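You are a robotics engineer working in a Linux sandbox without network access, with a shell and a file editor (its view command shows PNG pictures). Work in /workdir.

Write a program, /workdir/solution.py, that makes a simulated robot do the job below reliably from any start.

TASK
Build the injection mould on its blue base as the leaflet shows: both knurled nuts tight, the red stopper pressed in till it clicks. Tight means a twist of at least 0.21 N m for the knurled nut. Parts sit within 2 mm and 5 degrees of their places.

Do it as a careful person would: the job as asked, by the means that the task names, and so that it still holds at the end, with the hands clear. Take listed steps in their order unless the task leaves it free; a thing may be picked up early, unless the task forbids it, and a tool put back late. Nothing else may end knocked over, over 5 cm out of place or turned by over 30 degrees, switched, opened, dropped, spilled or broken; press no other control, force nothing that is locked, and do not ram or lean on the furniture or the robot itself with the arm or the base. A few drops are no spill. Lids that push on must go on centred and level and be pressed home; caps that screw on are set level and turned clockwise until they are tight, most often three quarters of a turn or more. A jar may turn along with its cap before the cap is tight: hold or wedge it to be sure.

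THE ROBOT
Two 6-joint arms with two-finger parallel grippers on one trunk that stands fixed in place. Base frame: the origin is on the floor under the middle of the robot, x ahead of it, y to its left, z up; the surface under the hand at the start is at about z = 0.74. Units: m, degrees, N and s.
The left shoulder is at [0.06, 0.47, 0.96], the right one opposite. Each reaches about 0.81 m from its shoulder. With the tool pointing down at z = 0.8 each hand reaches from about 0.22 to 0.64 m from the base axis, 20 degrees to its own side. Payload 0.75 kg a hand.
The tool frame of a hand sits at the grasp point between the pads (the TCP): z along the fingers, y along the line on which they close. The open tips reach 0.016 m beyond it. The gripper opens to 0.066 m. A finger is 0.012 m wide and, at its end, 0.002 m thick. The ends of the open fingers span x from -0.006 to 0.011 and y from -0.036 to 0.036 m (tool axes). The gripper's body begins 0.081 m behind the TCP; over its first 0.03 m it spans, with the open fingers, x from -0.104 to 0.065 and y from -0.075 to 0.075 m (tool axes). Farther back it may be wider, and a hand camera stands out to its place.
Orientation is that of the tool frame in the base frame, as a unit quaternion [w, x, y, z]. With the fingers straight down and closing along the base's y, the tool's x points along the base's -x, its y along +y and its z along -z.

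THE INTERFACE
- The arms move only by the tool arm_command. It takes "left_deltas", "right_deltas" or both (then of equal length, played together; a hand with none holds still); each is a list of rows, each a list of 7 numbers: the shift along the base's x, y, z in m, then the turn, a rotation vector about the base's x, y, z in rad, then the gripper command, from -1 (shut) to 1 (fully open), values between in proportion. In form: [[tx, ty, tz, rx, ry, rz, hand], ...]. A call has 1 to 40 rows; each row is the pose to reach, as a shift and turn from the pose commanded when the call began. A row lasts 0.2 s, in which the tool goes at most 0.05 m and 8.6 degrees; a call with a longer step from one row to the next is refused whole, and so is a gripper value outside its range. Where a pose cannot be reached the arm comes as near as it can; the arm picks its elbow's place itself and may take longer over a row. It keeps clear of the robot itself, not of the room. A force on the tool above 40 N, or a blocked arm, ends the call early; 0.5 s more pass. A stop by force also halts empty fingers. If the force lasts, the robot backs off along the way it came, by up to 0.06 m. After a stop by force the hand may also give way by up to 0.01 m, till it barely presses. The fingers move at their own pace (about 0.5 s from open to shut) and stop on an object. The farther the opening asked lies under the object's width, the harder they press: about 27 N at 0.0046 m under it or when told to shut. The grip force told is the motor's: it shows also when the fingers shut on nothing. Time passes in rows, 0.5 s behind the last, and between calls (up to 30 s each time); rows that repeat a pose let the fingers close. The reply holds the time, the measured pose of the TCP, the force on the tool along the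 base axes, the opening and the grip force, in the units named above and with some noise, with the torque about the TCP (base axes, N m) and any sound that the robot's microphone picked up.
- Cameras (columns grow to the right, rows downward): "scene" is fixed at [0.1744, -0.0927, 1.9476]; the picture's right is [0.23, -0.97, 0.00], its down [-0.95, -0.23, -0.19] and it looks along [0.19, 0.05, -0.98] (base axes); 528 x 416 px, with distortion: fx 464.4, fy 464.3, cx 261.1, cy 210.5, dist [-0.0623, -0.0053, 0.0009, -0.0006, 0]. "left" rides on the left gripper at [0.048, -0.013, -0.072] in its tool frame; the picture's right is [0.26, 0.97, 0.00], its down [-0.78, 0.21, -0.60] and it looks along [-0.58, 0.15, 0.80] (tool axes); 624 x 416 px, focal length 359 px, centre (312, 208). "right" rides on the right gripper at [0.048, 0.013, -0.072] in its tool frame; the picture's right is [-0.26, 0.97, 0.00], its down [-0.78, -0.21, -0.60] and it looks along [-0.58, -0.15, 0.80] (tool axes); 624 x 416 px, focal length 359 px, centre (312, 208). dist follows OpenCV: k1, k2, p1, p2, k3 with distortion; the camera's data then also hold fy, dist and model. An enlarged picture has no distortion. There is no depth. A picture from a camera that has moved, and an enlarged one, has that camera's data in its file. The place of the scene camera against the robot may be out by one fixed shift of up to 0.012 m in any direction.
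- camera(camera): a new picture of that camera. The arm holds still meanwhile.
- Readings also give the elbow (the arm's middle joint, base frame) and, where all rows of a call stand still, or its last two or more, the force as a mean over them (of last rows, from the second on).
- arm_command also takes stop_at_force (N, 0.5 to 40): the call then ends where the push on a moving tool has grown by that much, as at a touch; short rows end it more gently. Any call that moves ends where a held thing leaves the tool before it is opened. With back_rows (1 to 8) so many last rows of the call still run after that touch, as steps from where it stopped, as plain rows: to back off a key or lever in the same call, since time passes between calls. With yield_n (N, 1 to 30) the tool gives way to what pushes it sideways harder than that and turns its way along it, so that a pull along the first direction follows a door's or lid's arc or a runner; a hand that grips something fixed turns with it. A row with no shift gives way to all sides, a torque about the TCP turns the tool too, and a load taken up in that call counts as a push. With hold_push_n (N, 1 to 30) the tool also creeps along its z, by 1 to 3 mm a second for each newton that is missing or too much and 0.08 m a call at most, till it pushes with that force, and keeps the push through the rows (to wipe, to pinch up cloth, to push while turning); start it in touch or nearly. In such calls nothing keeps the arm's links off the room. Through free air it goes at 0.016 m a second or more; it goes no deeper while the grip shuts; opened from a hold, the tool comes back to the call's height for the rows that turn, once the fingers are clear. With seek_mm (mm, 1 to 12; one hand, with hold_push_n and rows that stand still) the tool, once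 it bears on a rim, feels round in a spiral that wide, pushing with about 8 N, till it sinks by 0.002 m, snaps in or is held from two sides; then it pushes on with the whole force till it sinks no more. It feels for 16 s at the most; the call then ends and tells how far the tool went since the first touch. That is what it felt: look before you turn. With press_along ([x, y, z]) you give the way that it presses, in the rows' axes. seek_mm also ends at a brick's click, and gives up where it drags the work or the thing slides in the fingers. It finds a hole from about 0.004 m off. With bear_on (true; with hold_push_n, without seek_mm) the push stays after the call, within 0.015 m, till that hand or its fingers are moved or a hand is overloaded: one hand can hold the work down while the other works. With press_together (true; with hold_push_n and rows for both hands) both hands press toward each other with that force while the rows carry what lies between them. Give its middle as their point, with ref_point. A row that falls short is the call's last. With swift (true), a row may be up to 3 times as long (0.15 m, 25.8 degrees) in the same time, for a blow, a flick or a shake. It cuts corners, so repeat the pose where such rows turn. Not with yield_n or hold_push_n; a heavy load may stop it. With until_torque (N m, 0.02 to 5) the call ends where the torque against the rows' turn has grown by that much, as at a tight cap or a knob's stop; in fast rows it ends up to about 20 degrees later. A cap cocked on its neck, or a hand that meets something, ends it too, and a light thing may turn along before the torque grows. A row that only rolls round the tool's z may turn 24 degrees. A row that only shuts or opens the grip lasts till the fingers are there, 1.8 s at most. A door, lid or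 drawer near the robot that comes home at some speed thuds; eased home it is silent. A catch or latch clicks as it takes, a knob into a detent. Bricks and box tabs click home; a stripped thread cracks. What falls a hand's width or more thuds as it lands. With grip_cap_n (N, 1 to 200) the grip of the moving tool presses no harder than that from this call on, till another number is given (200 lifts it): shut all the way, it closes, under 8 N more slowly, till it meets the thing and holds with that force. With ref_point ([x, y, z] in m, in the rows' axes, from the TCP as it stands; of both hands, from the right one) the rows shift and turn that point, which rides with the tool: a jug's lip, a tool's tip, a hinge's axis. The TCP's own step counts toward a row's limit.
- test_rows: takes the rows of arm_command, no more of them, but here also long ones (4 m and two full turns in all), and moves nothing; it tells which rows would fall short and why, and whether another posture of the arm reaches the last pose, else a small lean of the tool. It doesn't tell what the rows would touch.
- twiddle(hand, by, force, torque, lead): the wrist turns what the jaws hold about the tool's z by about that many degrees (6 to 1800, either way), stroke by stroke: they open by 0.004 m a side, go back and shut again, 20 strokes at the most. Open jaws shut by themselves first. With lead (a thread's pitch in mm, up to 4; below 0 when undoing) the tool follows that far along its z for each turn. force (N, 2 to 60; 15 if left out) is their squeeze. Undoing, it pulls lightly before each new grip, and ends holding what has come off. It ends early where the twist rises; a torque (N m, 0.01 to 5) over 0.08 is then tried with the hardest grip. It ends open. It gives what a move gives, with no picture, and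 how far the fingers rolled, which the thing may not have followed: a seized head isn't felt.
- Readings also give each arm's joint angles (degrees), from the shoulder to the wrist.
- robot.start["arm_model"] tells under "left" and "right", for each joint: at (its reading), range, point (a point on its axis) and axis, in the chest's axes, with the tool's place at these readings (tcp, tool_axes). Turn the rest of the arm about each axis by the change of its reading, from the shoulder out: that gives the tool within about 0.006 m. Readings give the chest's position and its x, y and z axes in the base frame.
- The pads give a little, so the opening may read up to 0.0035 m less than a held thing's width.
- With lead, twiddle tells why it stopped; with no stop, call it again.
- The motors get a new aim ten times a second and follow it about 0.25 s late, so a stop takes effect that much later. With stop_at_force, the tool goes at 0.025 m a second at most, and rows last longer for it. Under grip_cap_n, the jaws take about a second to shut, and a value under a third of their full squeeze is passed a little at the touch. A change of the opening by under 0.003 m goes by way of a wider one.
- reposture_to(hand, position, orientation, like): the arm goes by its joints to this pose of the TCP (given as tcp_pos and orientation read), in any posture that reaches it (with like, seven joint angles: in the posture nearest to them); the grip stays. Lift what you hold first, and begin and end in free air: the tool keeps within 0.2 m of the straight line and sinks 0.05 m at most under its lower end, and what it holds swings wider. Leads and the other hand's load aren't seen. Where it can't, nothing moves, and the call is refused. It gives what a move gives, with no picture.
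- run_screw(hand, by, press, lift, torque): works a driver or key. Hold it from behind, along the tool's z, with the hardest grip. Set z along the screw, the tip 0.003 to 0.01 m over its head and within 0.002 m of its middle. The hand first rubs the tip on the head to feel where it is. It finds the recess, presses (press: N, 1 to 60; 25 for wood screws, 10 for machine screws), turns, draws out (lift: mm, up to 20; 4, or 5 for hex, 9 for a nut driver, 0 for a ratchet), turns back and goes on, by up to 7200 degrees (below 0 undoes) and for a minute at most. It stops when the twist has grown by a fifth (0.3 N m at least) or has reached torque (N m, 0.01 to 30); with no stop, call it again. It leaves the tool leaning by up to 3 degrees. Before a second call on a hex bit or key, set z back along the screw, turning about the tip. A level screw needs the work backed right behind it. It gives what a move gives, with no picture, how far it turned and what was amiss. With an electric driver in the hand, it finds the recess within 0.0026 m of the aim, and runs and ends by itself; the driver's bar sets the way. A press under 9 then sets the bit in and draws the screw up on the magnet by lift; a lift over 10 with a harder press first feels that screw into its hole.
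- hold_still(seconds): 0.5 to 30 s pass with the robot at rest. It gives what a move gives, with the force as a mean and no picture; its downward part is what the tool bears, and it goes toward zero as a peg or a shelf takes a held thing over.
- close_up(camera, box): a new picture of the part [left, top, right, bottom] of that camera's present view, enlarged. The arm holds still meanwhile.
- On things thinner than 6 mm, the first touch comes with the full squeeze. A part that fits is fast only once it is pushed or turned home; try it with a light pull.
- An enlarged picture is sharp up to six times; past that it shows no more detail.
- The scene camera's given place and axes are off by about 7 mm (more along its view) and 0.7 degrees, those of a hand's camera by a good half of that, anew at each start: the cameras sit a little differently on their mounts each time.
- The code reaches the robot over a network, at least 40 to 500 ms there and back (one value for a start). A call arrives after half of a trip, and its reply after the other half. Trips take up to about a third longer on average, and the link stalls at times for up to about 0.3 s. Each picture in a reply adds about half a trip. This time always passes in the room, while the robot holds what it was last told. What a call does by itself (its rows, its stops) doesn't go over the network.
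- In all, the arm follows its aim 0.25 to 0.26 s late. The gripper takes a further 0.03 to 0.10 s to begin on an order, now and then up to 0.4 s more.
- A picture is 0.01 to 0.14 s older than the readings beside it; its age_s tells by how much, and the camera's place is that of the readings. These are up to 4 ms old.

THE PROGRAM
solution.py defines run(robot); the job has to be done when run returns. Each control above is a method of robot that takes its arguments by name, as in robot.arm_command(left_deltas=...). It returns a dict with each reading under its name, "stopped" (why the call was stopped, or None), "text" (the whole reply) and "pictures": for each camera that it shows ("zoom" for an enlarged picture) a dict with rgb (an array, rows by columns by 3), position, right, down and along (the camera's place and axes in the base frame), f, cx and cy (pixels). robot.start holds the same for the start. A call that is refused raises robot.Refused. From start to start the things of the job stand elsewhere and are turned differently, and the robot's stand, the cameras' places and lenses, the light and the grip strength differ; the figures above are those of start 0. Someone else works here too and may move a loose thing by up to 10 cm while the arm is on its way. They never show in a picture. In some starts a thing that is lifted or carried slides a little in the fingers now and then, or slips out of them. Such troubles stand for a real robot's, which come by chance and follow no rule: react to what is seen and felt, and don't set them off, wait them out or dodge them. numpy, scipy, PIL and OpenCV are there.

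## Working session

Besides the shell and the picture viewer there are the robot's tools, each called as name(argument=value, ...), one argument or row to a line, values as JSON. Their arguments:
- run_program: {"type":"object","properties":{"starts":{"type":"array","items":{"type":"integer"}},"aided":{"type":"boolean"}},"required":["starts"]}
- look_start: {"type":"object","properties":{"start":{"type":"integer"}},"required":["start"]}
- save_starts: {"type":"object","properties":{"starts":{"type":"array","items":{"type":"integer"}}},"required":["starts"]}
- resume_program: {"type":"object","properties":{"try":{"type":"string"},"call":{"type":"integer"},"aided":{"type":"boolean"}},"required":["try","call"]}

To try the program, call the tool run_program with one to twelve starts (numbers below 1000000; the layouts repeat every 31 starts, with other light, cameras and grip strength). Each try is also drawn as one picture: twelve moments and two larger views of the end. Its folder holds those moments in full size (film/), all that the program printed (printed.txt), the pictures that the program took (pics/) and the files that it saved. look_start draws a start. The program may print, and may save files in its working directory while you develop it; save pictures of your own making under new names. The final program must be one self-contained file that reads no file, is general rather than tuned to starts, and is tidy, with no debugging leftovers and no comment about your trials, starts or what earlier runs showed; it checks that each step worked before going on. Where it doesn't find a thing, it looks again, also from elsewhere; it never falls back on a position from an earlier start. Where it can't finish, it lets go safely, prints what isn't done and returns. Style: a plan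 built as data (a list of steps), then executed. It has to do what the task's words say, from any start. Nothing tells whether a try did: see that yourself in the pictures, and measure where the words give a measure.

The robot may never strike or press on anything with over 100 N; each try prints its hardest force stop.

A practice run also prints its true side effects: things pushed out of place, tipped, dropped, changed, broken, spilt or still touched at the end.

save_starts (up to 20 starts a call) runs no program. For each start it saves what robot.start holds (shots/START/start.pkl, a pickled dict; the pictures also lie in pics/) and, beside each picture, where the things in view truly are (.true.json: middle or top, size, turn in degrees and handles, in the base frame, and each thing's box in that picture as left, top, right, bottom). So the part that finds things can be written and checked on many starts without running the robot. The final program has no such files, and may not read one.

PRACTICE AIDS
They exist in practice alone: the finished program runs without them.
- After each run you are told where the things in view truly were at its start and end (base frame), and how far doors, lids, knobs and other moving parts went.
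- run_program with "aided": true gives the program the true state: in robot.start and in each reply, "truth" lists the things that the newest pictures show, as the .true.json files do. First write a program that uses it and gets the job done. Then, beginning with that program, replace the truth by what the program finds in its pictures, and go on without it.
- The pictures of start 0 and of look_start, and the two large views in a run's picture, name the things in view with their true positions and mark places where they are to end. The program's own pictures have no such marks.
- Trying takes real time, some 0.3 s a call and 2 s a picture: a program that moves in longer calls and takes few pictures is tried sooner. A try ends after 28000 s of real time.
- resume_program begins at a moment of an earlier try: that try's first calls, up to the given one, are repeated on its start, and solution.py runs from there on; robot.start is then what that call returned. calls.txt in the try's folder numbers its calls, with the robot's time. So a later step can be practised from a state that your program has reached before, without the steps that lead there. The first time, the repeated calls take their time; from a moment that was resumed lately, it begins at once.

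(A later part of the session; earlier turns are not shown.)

```bash
cd /workdir && cat src/h_arm.py src/i_plan.py src/j_scene.py src/k_steps.py
```

```text
# ---------------------------------------------------------------- moving an arm

OPEN = 66 * MM


class Trouble(Exception):
    """A step did not go as planned."""


class Arm:
    """Moves an arm along paths of joint readings, leading its soft joints by their droop and friction."""

    SPRINGS = np.array([43, 265, 227, 78, 37, 10.4])                 # N m for each radian that a joint lies off its aim
    FRICTION = np.array([0.32, 0.13, 0.44, 0.11, 0.08, 0.31]) * DEG  # how far a joint trails its aim
    BINDING = np.array([0, 0.108, 0, 0, 0, 0]) * DEG                 # and how much farther for each N m on it
    BORNE = np.array([0, 0.21, 0.41, 0, 0.7, 0])                     # the share of the links' weight that causes no droop

    def __init__(self, robot, hand):
        self.robot, self.hand, self.sight = robot, hand, Sight(robot.start, hand)
        self.linkage = self.sight.linkage
        self.rest = pose(hand_turn(0), self.linkage.shoulder + [0.2, 0, 0.07])
        self.read(robot.start)
        self.aim, self.adrift, self.opening = self.q, True, OPEN  # when adrift, the aim is only roughly known
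        self.held, self.grip, self.girth = None, None, None       # the kind of part in the hand, its pose in the tool's frame, its width
        self.origin = self.tool[:3, 3]                            # where the last move began

    @property
    def load(self):
        return self.held.mass if self.held else 0.0

    @property
    def tool(self):
        return self.sight.tool(self.q, self.load)

    @property
    def carried(self):
        return self.tool @ self.grip

    def angles(self, tool):
        return self.sight.readings_for(tool, self.load)

    def read(self, reply):
        self.reply, self.q, self.width = reply, self.linkage.read(reply, self.hand), reply[self.hand + "_grip_width"]

    def reposture(self, q):
        """Goes there by the joints, after which the commanded pose is known."""
        tool, side = self.linkage.tool(q), self.linkage.side
        self.read(self.robot.reposture_to(
            hand=self.hand, position=tool[:3, 3].tolist(), orientation=np.roll(Rotation.from_matrix(tool[:3, :3]).as_quat(), 1).tolist(),
            like=np.insert(q * [side, 1, 1, side, 1, side] / DEG, 2, 0).tolist()))
        self.aim, self.adrift = q, False

    def lead(self, path):
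        """The aims that make the joints pass through the readings of the path, and a last one to settle on."""
        aims = []
        for step, q in zip(np.diff([self.q, *path], axis=0).round(6), path):
            torques = self.linkage.torques(q, self.load) - self.BORNE * self.linkage.torques(q)
            aims.append(q + (self.FRICTION + self.BINDING * np.abs(torques)) * np.sign(step) - torques / self.SPRINGS)
        return aims + aims[-1:]

    def follow(self, path):
        self.origin = self.tool[:3, 3]
        drive({self: self.lead(path)})
        note("    follow", self.hand, len(path), "miss", (gap(self.linkage.tool(self.q), self.linkage.tool(path[-1]))[:3] / MM).round(1), (self.q - path[-1]) / DEG, "F", self.reply[self.hand + "_ft_force"], "w %.1f" % (self.width / MM))
        if self.has_lost():
            raise Trouble(f"the {self.held.name} slipped out of the fingers")

    def has_lost(self):
        return self.held is not None and self.width < max(0.5 * self.girth, self.girth - 6 * MM)

    def line(self, start, end):
        """The readings along the straight way between two poses."""
        return np.array([self.angles(nudge(start, share * gap(end, start))) for share in np.linspace(0, 1, 9)])

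    def glide(self, goal, speed=0.5):
        """Goes straight to a pose. Sticky joints that need hardly move are left at rest, and the wrist makes up for them."""
        path = self.line(self.tool, goal)
        idle = np.abs(path - self.q).max(0) < np.array([0.13, 0.1, 0.4, 0, 0, 0.25]) * DEG
        weighted = np.sqrt(stiffness(0.1, 0.1, 0.3, 1, 1, 1)) @ self.linkage.jacobian(path[-1])
        path[:, ~idle] += (path - self.q)[:, idle] @ (np.linalg.pinv(weighted[:, ~idle]) @ weighted[:, idle]).T
        path[:, idle] = self.q[idle]
        self.follow(self.timed(path, speed))

    def bring(self, frame, speed=0.5):
        """Takes the held part straight to a pose."""
        self.glide(frame @ inv(self.grip), speed)

    def settle(self, goal, tolerance, reach=0.0):
        """Aims at a pose again and again until the tool, and what is within reach of it, lies over its place."""
        for slack in np.linspace(1, 1.6, 14):
            self.glide(goal, 0.3)
            miss = gap(self.tool, goal)
            if norm(miss[:2]) + 0.7 * reach * abs(miss[5]) < slack * tolerance:
                break
        note("   settled", slack, miss / np.repeat([MM, DEG], 3))

    def rise(self, height):
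        self.glide(shift(height * Z) @ self.tool)
        if self.adrift:
            self.reposture(self.lead([self.q])[0])

    def timed(self, path, speed=1.0):
        """Spreads rows along a path so that the tool starts and stops gently."""
        tools = [self.linkage.tool(q) for q in path]
        steps = np.array([gap(a, b) for a, b in zip(tools[1:], tools)])
        efforts = np.max([np.linalg.norm(steps[:, :3], axis=1) / ((0.03 if self.held else 0.04) * speed),
                          np.linalg.norm(steps[:, 3:], axis=1) / (7 * DEG * speed), np.abs(np.diff(path, axis=0))[:, :3].max(1) / (7 * DEG)], 0)
        passed = np.r_[0, np.cumsum(efforts + 1e-6)]
        for count in itertools.count(1):
            rows = np.arange(count)
            paces = np.minimum(np.minimum(0.3 * (rows + 1), 0.06 * (count - rows) ** 2), 1)
            if paces.sum() >= passed[-1]:
                return list(np.transpose([np.interp(np.cumsum(paces) / paces.sum(), passed / passed[-1], joint) for joint in np.transpose(path)]))

    def bear_down(self, force):
        """Presses straight down with about that force (N) on what the tool rests on."""
        give = self.linkage.jacobian(self.q).T @ [0, 0, -force, 0, 0, 0] / self.SPRINGS
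        self.follow([self.q + share * give for share in np.linspace(0, 1, 3 + int(force / 2))[1:]])

    def set_jaws(self, opening):
        self.opening = min(opening, OPEN)
        drive({self: [self.aim]})

    def shoot(self, box=None):
        if box is None:
            return Shot(self.robot.camera(camera=self.hand)["pictures"][self.hand], self.q, self.width)
        return Shot(self.robot.close_up(camera=self.hand, box=[int(edge) for edge in box])["pictures"]["zoom"], self.q, self.width)

    def look(self, box=None):
        return self.sight.view(self.shoot(box), self.load)


def drive(aims):
    """Plays equally many aims of one arm or both, in as many calls as it takes."""
    arms, moments = list(aims), list(zip(*aims.values()))
    while moments:
        ways = np.array([[gap(arm.linkage.tool(aim), arm.linkage.tool(arm.aim)) for arm, aim in zip(arms, moment)] for moment in moments[:40]])
        count = np.argmax(np.r_[np.linalg.norm(ways[..., 3:], axis=2).max(1) > 150 * DEG, True])
        rows = {arm.hand + "_deltas": [[*way.tolist(), float(2 * arm.opening / OPEN - 1)] for way in ways[:count, k]] for k, arm in enumerate(arms)}
        reply = arms[0].robot.arm_command(**rows)
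        for arm, aim in zip(arms, moments[count - 1]):
            arm.read(reply)
            arm.aim, arm.adrift = (arm.q, True) if reply["stopped"] else (aim, arm.adrift)
        if reply["stopped"]:
            raise Trouble("the arm was stopped: " + reply["stopped"])
        moments = moments[count:]


# ---------------------------------------------------------------- planning grasps and ways

PLAY = 10 * MM     # how much wider than a part the fingers open for it
REGRASP = 2.5      # the cost of putting a part down and taking it up again
NEVER = 1e3        # the cost of what cannot be done

Grasps = namedtuple("Grasps", "poses girths costs")
Station = namedtuple("Station", "frames rise cost lean", defaults=[62 * DEG])  # equal poses of a part, how far it must rise from there
Move = namedtuple("Move", "arm girth pick target frame")  # the tool's pose at the pick; the next station, and the part's pose there


def box_skin(ranges, step):
    grid = np.stack(np.meshgrid(*[np.linspace(a, b, int((b - a) / step) + 2) for a, b in ranges]), -1).reshape(-1, len(ranges))
    return grid[np.isclose(grid[:, :, None], ranges).any((1, 2))]


@functools.lru_cache(None)
def body_points(side):
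    """Points on the gripper behind its fingers: rail, camera and its stalk, motor, bracket and wrist."""
    camera = side * 14.5 + np.array([-13, 13])
    boxes = (((-24, 18), (-77, 77), (-100, -72)), ((40, 66), camera, (-93, -67)), ((18, 40), camera / 2, (-95, -76)),
             ((-42, 15), (-25, 25), (-140, -87)), ((-125, -60), (-35, 35), (-150, -97)), ((-60, 35), (-40, 40), (-230, -140)))
    return np.vstack([box_skin(box, 10 if box[2][1] > -90 else 14) for box in boxes]) * MM


@functools.lru_cache(None)
def finger_points(girth):
    """Points on the space that the fingers sweep as they close on a part."""
    sections, points = np.vstack([FINGER, (-75, -22, 18, 8, 30)])[::-1], []
    for z in (*range(16, -10, -3), *range(-12, -75, -7)):
        back, front, inner, outer = (np.interp(z, sections[:, 0], column) for column in sections.T[1:])
        ring = box_skin(((back, front), (girth / 2 / MM + inner + 1, (girth + PLAY) / 2 / MM + outer)), 6)
        points += [np.c_[ring * [1, side], np.full(len(ring), z)] for side in (-1, 1)]
    return np.vstack(points) * MM


def grasp(point, lean, behind=4 * MM, pad=TIP[0]):
    """The tool's pose with the point between its pads, that far behind their tips."""
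    return pose(hand_turn(0, lean), point) @ shift((-pad, 0, behind - TIP[2]))


@functools.lru_cache(None)
def grasps_of(kind):
    """The ways to hold a part across its y axis, a spacer block across its x axis too, and a short round part by its ends."""
    bottom, top = kind.shape.rods[-1][3:] if kind.round else np.array([-0.5, 0.5]) * kind.size[2]
    sides = [(0, 2 * kind.shape.rods[-1][2] if kind.round else kind.size[1])] + [(90, kind.size[0])] * (kind is SPACER)
    leans = np.arange(-45, 46, 5) if kind.plate else np.arange(-180, 180, 5)
    depths = [(depth, behind) for depth, behind in ((3, 2), (3.5, 3.5), (5.5, 4), (8, 2), (8, 6), (10, 4), (11, 6.5), (20, 4))
              if depth * MM < 0.56 * (top - bottom)]
    asides = (0, -8, 8, -16, 16, -22, 22) if kind.plate else (0,)
    found = []
    for (turn, girth), lean, (depth, behind), aside in itertools.product(sides, leans, depths, asides):
        point = (aside * MM, 0, top - depth * MM if abs(lean) <= 90 else bottom + depth * MM)
        found.append((pose(rot(Z * turn * DEG)) @ grasp(point, lean * DEG, behind * MM, 0 if kind is NUT else TIP[0]), round(girth, 4),
                      8 / (depth + behind) + abs(aside) * (0.01 + 0.15 * kind.mass) + 0.3 * (girth > 0.03)))
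    if kind.round and 0.015 < kind.size[2] < 0.04:
        found.append((pose(rot(X * 90 * DEG)) @ grasp(0 * X, 0, 3 * MM), round(kind.size[2], 4), 1.5))
    return Grasps(*map(np.array, zip(*found)))


def tool_costs(arm, tools, girths, rise, relief=None, most=62 * DEG):
    """How awkward each of these poses of the tool is for the arm, and, given the relief, how tight."""
    linkage = arm.linkage
    q = linkage.angles(tools) - linkage.errors[:6]
    slack = np.minimum(linkage.slack(tools), linkage.slack(shift(Z * rise) @ tools))
    lean, skewed = np.arccos(np.clip(-tools[..., 2, 2], -1, 1)), np.abs(tools[..., 2, 1])
    spare = np.minimum(q - linkage.limits[:, 0], linkage.limits[:, 1] - q)
    possible = (spare > np.array([8, 1, 8, 70, 8, 10]) * DEG).all(-1) & (q[..., 4] > 14 * DEG)
    possible &= (slack > 0.006) & (lean < most) & (skewed < 0.5)
    cramped = 0.012 / np.maximum(linkage.slack(tools), 0.006) + 4 * np.maximum(30 * DEG - q[..., 4], 0) + 15 * np.maximum(4 * DEG - spare[..., 1], 0)
    costs = np.where(possible, 0.6 * lean + 3 * skewed + cramped + 0.12 * np.abs(q[..., 5]), NEVER)
    for girth in np.unique(girths) if relief else ():
        chosen = possible & (girths == girth)
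        for points, margin, least, cost in ((finger_points(girth), 1.5, 0.7 * MM, NEVER), (body_points(linkage.side), 4, 3 * MM, NEVER),
                                            (finger_points(girth), 6, 0, 0.6), (body_points(linkage.side), 12, 8 * MM, 0.5)):
            costs[chosen] += cost * (relief.clearance(tools[chosen], points, margin) < least)
            chosen &= costs < NEVER
    return costs


def route(arms, kind, stations, goals, relief):
    """The first move on the cheapest way of a part from the first station to one of the goals, or None."""
    grasps = grasps_of(kind)

    def rate(station, relief=None):
        tools = (station.frames[:, None] @ kind.spins).reshape(-1, 1, 4, 4) @ grasps.poses
        return tools, np.array([tool_costs(arm, tools, grasps.girths, station.rise, relief, station.lean) for arm in arms]) + (grasps.costs + station.cost) / 2

    checked = {0: rate(stations[0], relief)}
    costs = np.array([(checked.get(k) or rate(station))[1].min(1).ravel() for k, station in enumerate(stations)])
    while True:
        totals, ways, options = np.r_[0, np.full(len(stations) - 1, NEVER)], [[0]] * len(stations), []
        for _ in range(4):
            taken = totals[:, None] + costs
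            brought = taken.min(0) + costs + REGRASP
            totals, ways = brought.min(1), [ways[before] + [k] for k, before in enumerate(taken.argmin(0)[brought.argmin(1)])]
            options += [(totals[goal], ways[goal]) for goal in goals]
        total, way = min(options, default=(NEVER, []))
        if total >= NEVER:
            return None
        if all(k in checked for k in way):
            arm, index = divmod((costs[0] + costs[way[1]]).argmin(), len(grasps.costs))
            pick, place = (tools[own[arm, :, index].argmin(), index] for tools, own in (checked[0], checked[way[1]]))
            note("  route", kind.name, way, total, arms[arm].hand, "lean %d %d" % tuple(angle_between(t[:3, 2], -Z) / DEG for t in (pick, place)), "slack %d %d" % tuple(arms[arm].linkage.slack(t) / MM for t in (pick, place)), "roll %d %d" % tuple(arms[arm].angles(t)[5] / DEG for t in (pick, place)), "tip", carry(grasps.poses[index], [0.0025, 0, 0.016]) / MM, "checked", len(checked), len(stations))
            return Move(arms[arm], grasps.girths[index], pick, way[1], place @ inv(pick) @ stations[0].frames[0])
        for k in set(way) - set(checked):
            checked[k] = rate(stations[k], relief)
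            costs[k] = checked[k][1].min(1).ravel()


def cheapest_pose(arm, stations, relief):
    """The best pose at one of the stations for the part as the arm holds it now, or None."""
    options = [(NEVER, None)]
    for station in stations:
        frames = (station.frames[:, None, None] @ arm.held.flips[:, None] @ arm.held.spins).reshape(-1, 4, 4)
        costs = tool_costs(arm, shift(3 * MM * Z) @ frames @ inv(arm.grip), arm.girth, station.rise, relief, station.lean + 3 * DEG)
        options.append((costs.min() + station.cost, frames[costs.argmin()]))
    return min(options, key=lambda option: option[0])[1]


def dragged(frame, point, step, count):
    """The poses of a plate as a point of it is drawn on by so many equal steps."""
    frames = [frame]
    for _ in range(count):
        lever = frames[-1][:3, :3] @ point * [1, 1, 0]
        frames.append(shift(step) @ about(carry(frames[-1], point), np.cross(lever, step) / (0.039 ** 2 + lever @ lever)) @ frames[-1])
    return np.array(frames)


def drag_for(arms, kind, frame, bench, relief):
    """How shut fingers in a hole can draw a plate to where it can be grasped: the arm, its two poses, and the plate's new pose."""
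    grasps = grasps_of(kind)
    handy = grasps.poses[grasps.costs < grasps.costs.min() + 0.4]

    def ease(frame, relief=None):
        tools = (frame @ kind.spins[:, None] @ handy).reshape(-1, 4, 4)
        return min(tool_costs(arm, tools, grasps.girths[0], 0.03, relief, 22 * DEG).min() for arm in arms)

    options = []
    for x, way in itertools.product(kind.hooks, spokes(24)):
        hole = np.array([x * MM, 0, np.sign(frame[2, 2]) * (kind.size[2] / 2 - 6 * MM)])
        frames = dragged(frame, hole, 0.01 * way, 12)
        for count, end in enumerate(frames[1:], 1):
            points = carry(end, kind.points)
            floor = TABLE + (10 if frame[2, 3] - kind.size[2] / 2 > TABLE + 2 * MM else 2) * MM
            if relief.under(points, min(2 * count, 6)).max() > floor or not on_table(carry(inv(bench), end[:3, 3]), 0.04):
                break
            uneven = np.ptp(relief.under(end[:3, 3] + 0.015 * spokes(8))) > MM or relief.under(end[:3, 3]) != relief.under(frame[:3, 3])
            options.append((ease(end) + 0.03 * count + uneven, end, carry(frame, hole), carry(end, hole) + 0.006 * way))
    turns = np.array([pose(hand_turn(yaw * DEG, lean * DEG)) for yaw in range(0, 360, 15) for lean in range(0, 36, 5)]) @ shift(-TIP)
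    drags = [(NEVER, None)]
    for cost, end, *places in sorted(options, key=lambda option: option[0])[:40]:
        cost += ease(end, relief) - ease(end)
        for arm in arms:
            costs = sum(tool_costs(arm, shift(place) @ turns, 0.0, 0.02, relief) for place in places) / 2
            drags.append((cost + costs.min(), (arm, *(shift(place) @ turns[costs.argmin()] for place in places), end)))
    note("  drag", len(options), min(drag[0] for drag in drags))
    return min(drags, key=lambda drag: drag[0])[1]


def pillar_hold(arm, base, site, relief):
    """The tool's pose against the base for drawing it by the pillar on the arm's own side, or None."""
    outward = np.sign(-arm.linkage.side * base[1, 0])
    holds = np.array([pose(rot(Z * (heading(-outward * X) + yaw * DEG)), 0.058 * outward * X) @ grasp(z * Z, lean * DEG, 8 * MM)
                      for yaw in range(-70, 71, 10) for lean in range(25, 61, 5) for z in (-0.01, 0.005, 0.02, 0.035)])
    costs = tool_costs(arm, base @ holds, PILLAR + 6 * MM, 0.03, relief) + tool_costs(arm, site @ holds, PILLAR, 0.03) + 20 * holds[:, 2, 3]
    note("  hold", costs.min(), holds[costs.argmin()][:3, 2:].T.ravel())
    return holds[costs.argmin()] if costs.min() < NEVER / 2 else None


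def free_stations(kind, bench, relief):
    """Places where the part could rest on the table or a tray, near either arm and between them."""
    places = np.stack(np.mgrid[0.24:0.66:0.015, -0.56:0.62:0.015, 0:1], -1).reshape(-1, 3)
    places[:, 2] = relief.under(places)
    places = places[(relief.under(places, 12) < TABLE + 0.01) & on_table(carry(inv(bench), places), 0.02 + kind.size.max() / 2)]
    stations = []
    for turn in itertools.chain(*lies(kind)):
        footprint = places[:, None] + box_skin([(-size / 2 - 0.004, size / 2 + 0.004) for size in kind.size], 0.012) @ turn.T
        lowest = relief.under(footprint).min(1) + MM
        costs = NEVER * (relief.under(footprint, 8).max(1) > lowest) + 0.7 * (relief.under(footprint, 24).max(1) > TABLE + 0.01)
        unsteady = kind in (SPRUE, STOPPER) and turn[2, 2] > 0.5
        for anchor in ((0.42, 0.27), (0.42, -0.27), (0.36, 0.1), (0.36, -0.1), (0.42, 0.04), (0.42, -0.04)):
            best = (costs + 8 * np.linalg.norm((places[:, :2] - anchor) * [0.6, 1], axis=1)).argmin()
            if costs[best] < NEVER:
                stations.append(Station(kind.resting(turn, places[best])[None], 0.03, costs[best] + 1.5 * unsteady))
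                costs[best] = NEVER
    return stations


def way_to(arm, goal, relief, cargo=np.zeros((0, 3))):
    """The rows that take the tool up, across just clear of all that is in the way, and down to the goal."""
    points = np.vstack([body_points(arm.linkage.side), finger_points(round(arm.width, 3)), finger_points(round(arm.opening, 3)), cargo])
    shares = np.linspace(0, 1, 41)
    direct = np.array([arm.sight.tool(q, arm.load) for q in arm.q + shares[:, None] * (arm.angles(goal) - arm.q)])
    inward = (arm.linkage.shoulder - direct[:, :3, 3]) * [1, 1, 0] * np.minimum(4 * np.minimum(shares, 1 - shares), 1)[:, None]
    options = []
    for detour in (0, 0.08, 0.16, 0.28):
        tools = direct.copy()
        tools[:, :3, 3] += detour * inward
        need = np.maximum(0.018 - relief.clearance(tools, points, 18), 0)
        lift = np.minimum(np.maximum.accumulate(need), np.maximum.accumulate(need[::-1])[::-1])
        passed = np.r_[0, np.cumsum([norm(gap(a, b) * [1, 1, 0, 0.3, 0.3, 0.3]) for a, b in zip(tools[1:], tools)])]
        lift = (lift - 0.6 * np.maximum(np.abs(passed - passed[:, None]) - 0.02, 0)).max(1)
        tools[:, 2, 3] += lift
        options.append((lift.max() + 0.25 * detour, tools))
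    tools = min(options, key=lambda option: option[0])[1]
    legs = [(arm.line(arm.tool, tools[0]), 0.7), ([arm.angles(tool) for tool in tools], 1.0), (arm.line(tools[-1], goal), 0.6)]
    return [q for leg, speed in legs if np.ptp(leg, axis=0).max() > 0.2 * DEG for q in arm.timed(leg, speed)] or [arm.angles(goal)]


# ---------------------------------------------------------------- what is known of the bench

class Part:
    """A loose part. One that was seen only just now is recognised again more readily."""

    def __init__(self, kind, frame, fresh=False):
        self.kind, self.frame, self.fresh = kind, frame, fresh


def level(frame):
    return pose(rot(Z * heading(frame[:3, 0])), frame[:3, 3])


class Scene:
    """The fixed things, the mould as far as it is built, the loose parts, and those that are missing."""

    def __init__(self, bench, leaflet):
        self.bench, self.floors = bench, [(bench.trays.blocks(), np.eye(4))]
        self.fixtures = [(bench.trays.pegs(), np.eye(4)), (LEAFLET, leaflet)]
        self.base, self.placed = None, False  # the pose of the mould's base, and whether it stands within easy reach
        self.fitted = {}                      # for each seat that is filled, its part's pose against the base
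        self.loose = [Part(PIN, PIN.resting(np.eye(3), place)) for place in bench.pins]
        self.missing = [Part(kind, None) for kind in [BASE] + [seat.kind for seat in SEATS] if kind is not PIN]
        self.decoys = []                      # places where a part seemed to be but was not

    def mould(self):
        shape = Shape().join(BASE.shape, np.eye(4))
        for seat, frame in self.fitted.items():
            shape.join(seat.kind.shape, frame)
        return shape

    def standing(self):
        """The base's pose, set flat on the table."""
        return BASE.resting(level(self.base)[:3, :3], np.r_[self.base[:2, 3], TABLE])

    def target(self, seat):
        """Where a part has to go to meet its mates as they lie."""
        mates = [frame for other, frame in self.fitted.items() if other.kind is seat.mates] or [np.eye(4)]
        along = mates[1][:3, 3] - mates[0][:3, 3] if len(mates) > 1 else mates[0][:3, 0]
        middle = pose(rot(Z * wrap(heading(along), np.pi)), np.mean(mates, 0)[:3, 3] * [1, 1, 0])
        return level(self.base @ middle @ seat.frame)

    def parts(self, but=None):
        """The kind and the pose of each part whose place is known."""
        built = [(BASE, np.eye(4))] + [(seat.kind, frame) for seat, frame in self.fitted.items()]
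        return ([(kind, self.base @ frame) for kind, frame in built if not self.lacks(BASE)]
                + [(part.kind, part.frame) for part in self.loose if part is not but])

    def things(self, but=None):
        return self.fixtures + [(kind.shape, frame) for kind, frame in self.parts(but)]

    def relief(self, but=None, also=()):
        return Relief(self.floors + self.things(but) + list(also))

    def lacks(self, kind):
        return any(part.kind is kind for part in self.missing)

    def lose(self, part):
        self.loose = [other for other in self.loose if other is not part]
        self.missing.append(part)
        self.decoys += [part.frame[:3, 3]] * part.fresh

    def search(self, views, parts, least=LIKELY):
        """Takes up those of the missing parts that the views show; they may lie on other parts."""
        paints = {part.kind.paint for part in parts}
        floors = [(kind.shape.blocks(), frame) for kind, frame in self.parts() if not kind.round and kind.paint not in paints]
        others = [(kind.shape if kind.round or kind.paint in paints else kind.shape.pegs(), frame) for kind, frame in self.parts()]
        known = self.fixtures + [(shape, frame) for shape, frame in others if shape.solids()]
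        for kind, frame, merit in Search(views, self.bench.frame, self.floors + floors, known, self.decoys).find([part.kind for part in parts]):
            note("found", kind.name, frame[:3, 3] / MM, "tilt %d" % (angle_between(frame[:3, 2], Z) / DEG), merit, **(dict(view=views[-1].frame, items=[(kind.name, frame)]) if len(parts) < 3 else {}))
            if merit >= least:
                self.missing.remove(next(part for part in parts if part.kind is kind and part in self.missing))
                if kind is BASE:
                    self.base, self.placed = BASE.like(frame, frame if self.base is None else self.base), False
                else:
                    self.loose.append(Part(kind, frame, len(parts) < 4))

    def lane(self, site):
        """The floor that the base sweeps on its way to a site, with a margin, as a tall thing."""
        corners = np.array([(x, y, z) for x, y in pair(0.104, 0.064) for z in (-0.06, -0.04)])
        return Shape().hull(np.vstack([carry(frame, corners) for frame in (self.base, site)]) / MM), np.eye(4)

    def in_lane(self, site):
        planes = self.lane(site)[0].hulls[0][1]
        planes = planes[np.abs(planes[:, 2]) < 0.5]
        return [part for part in self.loose if (carry(part.frame, part.kind.points) @ planes[:, :3].T + planes[:, 3]).max(1).min() < 0]

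    def site_cost(self, arms, site):
        """How awkward it is to build at a site: the plates that go deep and both nuts need an upright hand."""
        total = 0
        for x, z, favoured, weight in ((0, 0.1, 0, 3), (-0.058, 0.145, 1, 1), (0.058, 0.145, 1, 1)):
            tool = pose(DOWN, np.r_[carry(site, x * X)[:2], TABLE + z])
            total += weight * min(0.015 / max(arm.linkage.slack(tool) - 0.004, 1e-4) + 0.7 * (k != favoured) for k, arm in enumerate(arms))
        return total

    def best_site(self, arms):
        """Where between the trays the mould is best built; None if it does well where it stands."""
        base, corners, sites = self.standing(), np.array([(x, y, 0) for x, y in pair(0.09, 0.05)]), []
        for x, y, yaw in itertools.product(np.arange(-0.145, 0.02, 0.012), np.arange(-0.03, 0.031, 0.01), (-102, -96, -90, -84, -78)):
            local = pose(rot(Z * yaw * DEG), (x, y, base[2, 3] - TABLE))
            if off_trays(carry(local, corners)).min() > 0.009 and on_table(carry(local, corners), 0.012).all():
                sites.append(BASE.like(self.bench.frame @ local, base))
        options = [(self.site_cost(arms, site) + 0.3 + 0.15 * len(self.in_lane(site)) + norm(gap(site, base)), site)
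                   for site in sorted(sites, key=lambda site: self.site_cost(arms, site))[:60]]
        return min([(self.site_cost(arms, base), None)] + options, key=lambda option: option[0])[1]


# ---------------------------------------------------------------- the leaflet's steps

class Seat(namedtuple("Seat", "kind x z gates mates floats", defaults=[None, False])):
    """Where a part belongs (mm along the mould, and of its underside over the table), the heights at which it
    has to slip over or into something on its way down, the kind of part whose place it must follow, and
    whether it floats there, so that the hand has to centre it."""

    @property
    def frame(self):
        return self.kind.resting(np.eye(3), np.array([self.x * MM, 0, self.z * MM + BASE.points[:, 2].min()]))

    def stations(self, base):
        """The seat, and places just over it from which a part that is well guided slides home by itself."""
        return [Station(shift(Z * short * MM) @ base @ self.frame @ self.kind.flips, (self.gates[0] + 8 - self.z - short) * MM, 0.4 * short,
                        (3 if self.kind is NUT else 62) * DEG)
                for short in (0, 3, 6, 9) if short <= max(0, self.gates[-1] - self.z - 15)]


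SEATS = [
    Seat(SPACER, -58, 18, (126, 107, 27)), Seat(SPACER, 58, 18, (126, 107, 27)),
    Seat(EJECTOR, 0, 18, (60,)),
    Seat(PIN, -17, 24, (28,), EJECTOR), Seat(PIN, 17, 24, (28,), EJECTOR),
    Seat(RETAINER, 0, 28, (87, 60), PIN),
    Seat(SPRING, -34, 37.8, (61,)), Seat(SPRING, 34, 37.8, (61,)),
    Seat(CORE, 0, 60.8, (126, 107, 87)),
    Seat(INSERT, -17, 68.8, (87, 77), CORE), Seat(INSERT, 17, 68.8, (87, 77), CORE),
    Seat(CAVITY, 0, 76.8, (126, 87), floats=True),
    Seat(BUSH, -58, 76.8, (126, 107, 97), CAVITY), Seat(BUSH, 58, 76.8, (126, 107, 97), CAVITY),
    Seat(TOP, 0, 96.8, (126, 108), BUSH),
    Seat(NUT, -58, 108.8, (126,)), Seat(NUT, 58, 108.8, (126,)),
    Seat(SPRUE, 0, 89.8, (109, 97), TOP),
    Seat(RING, 0, 108.8, (122,), SPRUE),
    Seat(STOPPER, 0, 114.6, (122,), SPRUE),
]
```

```bash
cd /workdir && cat src/l_look.py src/m_hand.py
```

```text
# ---------------------------------------------------------------- looking

# Poses from which an arm surveys the bench: ahead of and inward from its shoulder, height, inward yaw, lean.
SURVEY = ((0.27, 0.02, 1.03, 0, -20), (0.27, 0.20, 1.03, 0, -20), (0.30, 0.34, 1.03, 0, -20), (0.24, 0.40, 1.03, 10, -12),
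          (0.36, 0.42, 1.0, 20, 5), (0.38, 0.27, 0.98, -70, 0), (0.45, 0.22, 1.0, 0, -3), (0.46, 0.0, 1.0, 0, -7),
          (0.42, -0.03, 0.98, 80, -10))
MOULD_PRIOR = stiffness(4, 4, 1.5, 0.3, 0.3, 1)


class Watcher:
    """Moves the arms about, and keeps what is known of the bench up to date by their cameras."""

    def __init__(self, robot):
        self.robot, self.arms, self.scene = robot, [], None
        self.asides = itertools.cycle((0, 0.04, -0.04, 0.02, -0.02))  # each survey looks from other places

    def survey(self):
        """Each arm's shots of the whole bench."""
        shots, aside = [[], []], next(self.asides)
        for arm, own in zip(self.arms, shots):
            side, foot = arm.linkage.side, arm.linkage.shoulder * [1, 1, 0]
            arm.opening = OPEN
            for x, y, z, yaw, lean in SURVEY:
                tool = pose(hand_turn(side * (yaw * DEG - 8 * aside), lean * DEG), foot + [x, side * (y - aside), z])
                arm.follow(arm.timed(arm.line(arm.tool, tool)))
                own.append(arm.shoot())
            arm.follow(arm.timed(arm.line(arm.tool, arm.rest)))
        return shots

    def search_survey(self, shots):
        views = [anchored(arm.sight.view(shot), self.scene.bench) for arm, own in zip(self.arms, shots) for shot in own]
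        self.scene.search(views, list(self.scene.missing))

    def take_stock(self):
        """Calibrates arms and cameras on the trays, and finds the parts."""
        self.arms, self.scene = [Arm(self.robot, "left"), Arm(self.robot, "right")], None
        for arm in self.arms[::-1]:
            arm.reposture(arm.angles(arm.rest))
        shots = self.survey()
        bench = calibrate([arm.sight for arm in self.arms], shots)
        if bench is None:
            raise Trouble("the trays were not made out")
        self.scene = Scene(bench, find_leaflet([arm.sight.view(shot) for arm, own in zip(self.arms, shots) for shot in own], bench.frame))
        self.search_survey(shots)
        if self.scene.missing:
            self.search_survey([first + second for first, second in zip(shots, self.survey())])
        return True

    def need(self, kind):
        """Looks over the whole bench again unless the base, or a loose part of that kind, is known."""
        def known():
            return not self.scene.lacks(kind) or any(part.kind is kind for part in self.scene.loose)

        if not known():
            self.park()
            self.search_survey(self.survey())
        if not known():
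            raise Trouble(f"the {kind.name} was not found")

    def look_down(self, place, turn, distance):
        """Looks at a place with the nearer arm, from about that far (degrees) round it."""
        arm = min(self.arms, key=lambda arm: norm(place - arm.linkage.shoulder) + 0.1 * norm(place - arm.tool[:3, 3]))
        eye, outward = arm.sight.mount[:3, 3], heading(place - arm.linkage.shoulder)
        turns, leans = np.mgrid[-105:106:15, -15:31:5].reshape(2, -1)
        tools = np.array([pose(hand_turn(outward + a * DEG, b * DEG), place) for a, b in zip(turns, leans)])
        tools = tools @ shift(distance * unit(eye - 0.03 * Z) - eye)
        costs = tool_costs(arm, tools, OPEN, 0, self.scene.relief()) + np.abs(turns - turn) / 50
        self.park(arm)
        if costs.min() < NEVER:
            self.travel(arm, tools[costs.argmin()], OPEN)
        return arm

    def look_for(self, part):
        """Looks from three sides about the place where a part went missing."""
        place, views, part.frame = np.r_[part.frame[:2, 3], TABLE + 0.01], [], None
        for turn, least in ((0, None), (75, SURE), (-75, LIKELY)):
            if part in self.scene.missing:
                views.append(anchored(self.look_down(place, turn, 0.32).look(), self.scene.bench))
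                if least:
                    self.scene.search(views, [part], least)

    def travel(self, arm, goal, opening=None):
        """Takes the tool to a pose over all that is in the way; the fingers open on the way if there is room for it."""
        relief = self.scene.relief()
        if opening is not None and relief.clearance(arm.tool, finger_points(OPEN), 30) > 0.003:
            arm.opening = min(opening, OPEN)
        arm.follow(way_to(arm, goal, relief, carry(arm.grip, arm.held.points[::3]) if arm.held else np.zeros((0, 3))))
        if opening is not None and arm.opening != min(opening, OPEN):
            arm.set_jaws(opening)

    def park(self, but=None):
        for arm in self.arms:
            if arm is not but and norm(gap(arm.tool, arm.rest)[:3]) > 0.03:
                self.travel(arm, arm.sight.tool(np.r_[arm.angles(arm.rest)[:5], np.clip(arm.q[5], -0.8, 0.8)]))

    def foreseen(self, arm, q):
        """A view with the geometry that the camera has at those readings."""
        return arm.sight.view(Shot(self.robot.start["pictures"][arm.hand], q, arm.width), arm.load)

    def close_view(self, arm, points, border=0.015):
        """A picture enlarged around the points."""
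        whole = self.foreseen(arm, arm.q)
        pixels = whole.pixels(points)
        size = np.ptp(pixels, axis=0) + 2 * border * whole.focal / norm(points.mean(0) - whole.eye)
        share = max(*(size / whole.size), 0.25)
        if share > 0.75:
            return arm.look()
        corner = np.clip((pixels.min(0) + pixels.max(0) - share * whole.size) / 2, 0, (1 - share) * whole.size)
        return arm.look(np.r_[corner, corner + share * whole.size])

    def vantage(self, arm, over, point):
        """A pose near over from which the camera, past the held part, tells best where a point of the mould is."""
        scene, options = self.scene, []
        mould, relief = scene.mould(), scene.relief()
        lever = np.c_[np.eye(3), skew(scene.base[:3, 3] - point)] * np.array([[1], [1], [0.3]])
        points = np.vstack([carry(arm.grip, arm.held.points), finger_points(arm.girth), body_points(arm.linkage.side)])
        for aside in np.vstack([0 * X, 0.025 * spokes(8), 0.05 * spokes(8), 0.075 * spokes(8)]):
            tool = shift(aside) @ over
            tool[2, 3] += max(0.014 - relief.clearance(tool, points, 6), 0)
            if not options or tool_costs(arm, tool, 0, 0) < NEVER:
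                trace = Trace(self.foreseen(arm, arm.angles(tool)), mould, scene.base, [(arm.held.shape, tool @ arm.grip)])
                slopes = trace.slopes(scene.base)
                spread = np.trace(lever @ np.linalg.solve(slopes.T * trace.weight @ slopes / 6 + MOULD_PRIOR, lever.T))
                options.append((spread + (0.006 * norm(gap(tool, over))) ** 2 + (0.3 * MM) ** 2 * aside.any(), tool))
        note("  vantage", options[0][0] ** 0.5 / MM, min(o[0] for o in options) ** 0.5 / MM, gap(min(options, key=lambda option: option[0])[1], over)[:3] / MM)
        return min(options, key=lambda option: option[0])[1]

    def confirm(self, arm, part, spread=0.008):
        """Looks at a loose part from nearby and sets its pose right."""
        kind, scene, view = part.kind, self.scene, arm.look()
        screens = nearby(scene.things(part), part.frame[:3, 3], 0.15)
        tilt = 0.7 if np.abs(part.frame[2, :3]).max() > 0.9995 else 4
        found = locate(kind.shape, part.frame, view, stiffness(5, 5, 1, tilt, tilt, 5), spread, screens)
        standing_pin = kind is PIN and part.frame[2, 2] > 0.9  # it mirrors its surroundings, so only its outline tells
        merit = found.score if standing_pin else merit_of(kind, found, [view], Relief(scene.floors + screens))
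        note("  confirm", kind.name, merit, gap(found.frame, part.frame) / np.repeat([MM, DEG], 3), view=view.frame, items=[(kind.name, found.frame)])
        if merit < (0.3 if part.fresh or standing_pin else 0.45):
            scene.lose(part)
            raise Trouble(f"the {kind.name} is not where it was")
        part.frame = found.frame

    def check_grip(self, arm):
        """Looks how the part lies in the fingers; tells whether it could be made out."""
        kind, turn = arm.held, np.kron(np.eye(2), arm.tool[:3, :3])
        view, prior = self.close_view(arm, carry(arm.carried, kind.points)), turn @ stiffness(2, 0.5, 1.5, 1.5, 6, 1.5) @ turn.T
        screens = [(self.scene.mould().pegs(), self.scene.base)]
        fits = [locate(kind.shape, arm.carried, view, prior, 0.005, screens)]
        if fits[0].score < 0.62 or norm(gap(fits[0].frame, arm.carried) * [1, 1, 1, 0.04, 0.04, 0.04]) > 2 * MM:
            for sunk, turned in itertools.product((0, 5, 10), (0, -10, 10, -25, 25)):
                guess = shift(-sunk * MM * Z) @ arm.tool @ about(0.7 * TIP, Y * turned * DEG) @ arm.grip
                found = locate(kind.shape, guess, view, prior, 0.005, screens, 1)
                fits.append(found._replace(score=found.score - 0.03))
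        found = max(fits, key=lambda f: f.score)
        note("  grip", kind.name, found.score, gap(inv(arm.tool) @ found.frame, arm.grip) / np.repeat([MM, DEG], 3), view=view.frame, items=[(kind.name, found.frame)])
        if found.score > 0.35:
            arm.grip = inv(arm.tool) @ found.frame
        return found.score > 0.35

    def sight_mould(self, arm, screens=(), slightly=False):
        """Sets the mould's pose right by a new picture, which it gives back."""
        scene, view = self.scene, arm.look()
        screens = [(arm.held.shape, arm.carried)] if arm.held else screens
        if slightly:
            found = fit(scene.mould(), scene.base, [view], stiffness(0.5, 0.5, 0.3, 0.1, 0.1, 0.2), None, screens, (6, 4, 3))
        else:
            found = locate(scene.mould(), scene.standing(), view, MOULD_PRIOR, 0.008, screens)
        note("  mould", found.score, found.support, gap(found.frame, scene.base if slightly else scene.standing()) / np.repeat([MM, DEG], 3), view=view.frame, items=[("mould base", found.frame)] + [(s.kind.name, found.frame @ f) for s, f in scene.fitted.items()])
        if found.score > 0.35:
            scene.base = found.frame
        elif not slightly:
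            scene.lose(Part(BASE, scene.base))
            raise Trouble("the mould is not where it was")
        return view


# ---------------------------------------------------------------- handling

def between_pads(kind, frame):
    """A part's pose in the tool's frame once the closing fingers have centred it and set it square."""
    if kind.round and abs(frame[1, 2]) < 0.7:
        turn = swing(frame[:3, 2], frame[:3, 2] * [1, 0, 1])
    else:
        across = frame[:3, np.abs(frame[1, :3]).argmax()]
        turn = swing(across, Y * across[1])
    return pose(rot(turn) @ frame[:3, :3], frame[:3, 3] * [1, 0, 1])


def top_of(kind, frame):
    return carry(frame, kind.points)[:, 2].max()


class Handler(Watcher):
    """Takes, puts down and drags things."""

    def approach(self, arm, part, tool, opening):
        """Looks at a part from over a pose, and goes down to that pose as the part truly lies."""
        kind, before = part.kind, part.frame
        up, depth = unit(Z - tool[:3, 1] * tool[2, 1]), top_of(kind, before) - carry(tool, TIP)[2]
        self.park(arm)
        self.travel(arm, shift(up * (depth + 0.022)) @ tool, opening or OPEN)
        self.confirm(arm, part)
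        change = gap(part.frame, before)
        if norm(change[:3]) > 0.006 or norm(change[3:]) > 6 * DEG:
            raise Trouble(f"the {kind.name} has moved")
        tool, arm.opening = part.frame @ inv(before) @ tool, min(opening, OPEN)
        arm.settle(shift(up * (depth + 0.006)) @ tool, 2 * MM)
        for _ in range(2):
            arm.glide(tool, 0.25)
            if gap(arm.tool, tool)[2] < 1.8 * MM:
                return
            tool = shift(-MM * Z) @ tool
        if gap(arm.tool, tool)[2] > 2 * MM + max(3 * MM, 0.35 * depth):
            raise Trouble(f"the fingers did not get down at the {kind.name}")

    def pick(self, part, move):
        arm, kind = move.arm, part.kind
        self.approach(arm, part, move.pick, move.girth + PLAY)
        grip = between_pads(kind, inv(arm.tool) @ part.frame)
        arm.set_jaws(0)
        note("  gripped", kind.name, arm.width / MM, "of", move.girth / MM, arm.reply[arm.hand + "_grasp_force"])
        if not -4.5 * MM < arm.width - move.girth < 2 * MM:
            self.scene.lose(part)
            arm.set_jaws(move.girth + PLAY)
            raise Trouble(f"the fingers missed the {kind.name}")
        self.scene.loose.remove(part)
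        arm.held, arm.grip, arm.girth = kind, grip, move.girth

    def release(self, arm, frame):
        """Lets go of the held part, which should come to rest at that pose, and lifts the fingers clear of it."""
        part, arm.held = Part(arm.held, frame), None
        self.scene.loose.append(part)
        arm.set_jaws(arm.girth + PLAY)
        arm.rise(top_of(part.kind, frame) - carry(arm.tool, TIP)[2] + 0.024)
        return part

    def put_down(self, arm, frame):
        self.travel(arm, shift(0.03 * Z) @ frame @ inv(arm.grip))
        self.check_grip(arm)
        if tool_costs(arm, shift(3 * MM * Z) @ frame[None] @ inv(arm.grip), arm.girth, 0, self.scene.relief(), 70 * DEG)[0] >= NEVER:
            frame = arm.held.resting(arm.carried[:3, :3], np.r_[frame[:2, 3], carry(frame, arm.held.points)[:, 2].min()])
        arm.bring(shift(0.006 * Z) @ frame)
        arm.bring(shift(-0.0015 * Z) @ frame, 0.12)
        self.confirm(arm, self.release(arm, frame))

    def shift_part(self, part, zone):
        """Puts a part somewhere outside a zone; tells whether there was a way to."""
        scene = self.scene
        stations = [Station(part.frame[None], 0.03, 0)] + free_stations(part.kind, scene.bench.frame, scene.relief(part, [zone]))
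        move = route(self.arms, part.kind, stations, range(1, len(stations)), scene.relief(part))
        if move:
            self.pick(part, move)
            self.put_down(move.arm, move.frame)
        return move is not None

    def drag_plate(self, part):
        """Draws a plate by one of its holes to where it can be grasped; tells whether there was a way to."""
        drag = drag_for(self.arms, part.kind, part.frame, self.scene.bench.frame, self.scene.relief(part))
        if drag:
            arm, start, end, frame = drag
            self.approach(arm, part, start, 0)
            before, part.frame = part.frame, frame
            arm.glide(end, 0.2)
            arm.glide(shift(gap(end, arm.tool)[:3] * [0.8, 0.8, 0]) @ end, 0.2)
            arm.follow([arm.q])
            note("  dragged", gap(end, start)[:3] / MM, gap(arm.tool, end)[:3] / MM, gap(frame, before)[5] / DEG)
            arm.glide(shift(0.01 * Z - 0.025 * arm.tool[:3, 2]) @ arm.tool)
            part.fresh = False
            self.scene.lose(part)
            self.look_for(part)
        return drag is not None

    def free_part(self, part):
        """Makes a part easier to grasp; tells whether there was a way to."""
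        around = Shape().rod(part.kind.size.max() / MM + 100, 0, 30), shift(part.frame[:3, 3])
        others = sorted(self.scene.loose, key=lambda other: norm(gap(other.frame, part.frame)[:3]))[1:]
        near = [other for other in others if nearby([(other.kind.shape, other.frame)], part.frame[:3, 3], part.kind.size.max() / 2 + 0.04)]
        return self.drag_plate(part) or any(self.shift_part(other, around) for other in near)

    def draw_base(self):
        """Clears a lane and draws the base by its pillars to where both arms reach it with upright hands."""
        scene = self.scene
        self.need(BASE)
        site = None if scene.placed else scene.best_site(self.arms)
        note("site", None if site is None else site[:3, 3] / MM, "from", scene.base[:3, 3] / MM) if not scene.placed else 0
        if site is not None:
            if any(self.shift_part(part, scene.lane(site)) for part in scene.in_lane(site)):
                return False
            self.park()
            self.tow({arm: self.grasp_pillar(arm, site) for arm in self.arms}, site)
            for arm in self.arms:
                arm.set_jaws(PILLAR + 6 * MM + PLAY)
                arm.glide(shift(0.03 * Z - 0.03 * arm.tool[:3, 2]) @ arm.tool)
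            self.sight_mould(arm)
            if norm(gap(scene.base, site)[:2]) > 0.012:
                raise Trouble("the base did not get to its site")
        scene.placed = True
        return True

    def grasp_pillar(self, arm, site):
        """Takes hold of the pillar on the arm's side; gives the tool's pose against the base."""
        scene = self.scene
        hold = pillar_hold(arm, scene.standing(), site, scene.relief())
        if hold is None:
            raise Trouble("the base's pillars cannot be reached")
        self.travel(arm, shift(0.03 * Z) @ scene.base @ hold @ shift(-0.03 * Z), PILLAR + 6 * MM + PLAY)
        self.sight_mould(arm)
        arm.glide(scene.base @ hold)
        arm.set_jaws(0)
        if abs(arm.width - PILLAR) > 4 * MM:
            raise Trouble("the fingers missed the pillar")
        return inv(scene.standing()) @ arm.tool

    def tow(self, holds, site):
        start, self.scene.base = self.scene.standing(), site
        way = gap(site, start)
        count = int(norm(way[:3]) / 0.012 + norm(way[3:]) / (4 * DEG)) + 4
        shares = (1 - np.cos(np.pi * np.arange(1, count + 1) / count)) / 2
        drive({arm: arm.lead([arm.angles(nudge(start, share * way) @ hold) for share in shares]) for arm, hold in holds.items()})
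        for _ in range(3):
            lags = {arm: np.clip(gap(site @ hold, arm.tool)[:3], -0.012, 0.012) * [1, 1, 0] for arm, hold in holds.items()}
            note("  lags", *[lag / MM for lag in lags.values()], *[arm.reply[arm.hand + "_ft_force"] for arm in holds])
            if max(map(norm, lags.values())) < 0.004:
                break
            drive({arm: [arm.linkage.angles(shift(share * lag) @ arm.linkage.tool(arm.aim)) for share in (0.3, 0.6, 0.9, 0.9)]
                   for arm, lag in lags.items()})
        drive({arm: arm.lead([arm.q] * 2) for arm in holds})

    def recover(self):
        """After a trouble: frees and lifts the hands, puts down what they hold, and looks for what has gone missing."""
        scene = self.scene
        for arm in self.arms:
            if arm.has_lost():
                back = arm.origin - arm.tool[:3, 3]
                scene.lose(Part(arm.held, shift(unit(back) * min(0.1, 0.7 * norm(back))) @ arm.carried))
                arm.held = None
            if not arm.held and arm.opening < arm.width - 2 * MM:
                arm.set_jaws(arm.width + PLAY)
            if arm.adrift or scene.relief().clearance(arm.tool, finger_points(round(arm.width, 3)), 12) < 0.01:
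                arm.rise(0.025)
        for arm in self.arms:
            if arm.held:
                stations = free_stations(arm.held, scene.bench.frame, scene.relief())
                frame = cheapest_pose(arm, stations, scene.relief())
                if frame is None:
                    frame = min((station.frames[0] for station in stations), key=lambda frame: norm(gap(frame, arm.rest)[:3]))
                    frame = arm.held.resting(arm.carried[:3, :3], np.r_[frame[:2, 3], carry(frame, arm.held.points)[:, 2].min()])
                self.put_down(arm, frame)
        for part in list(scene.missing):
            if part.frame is not None:
                self.look_for(part)
```

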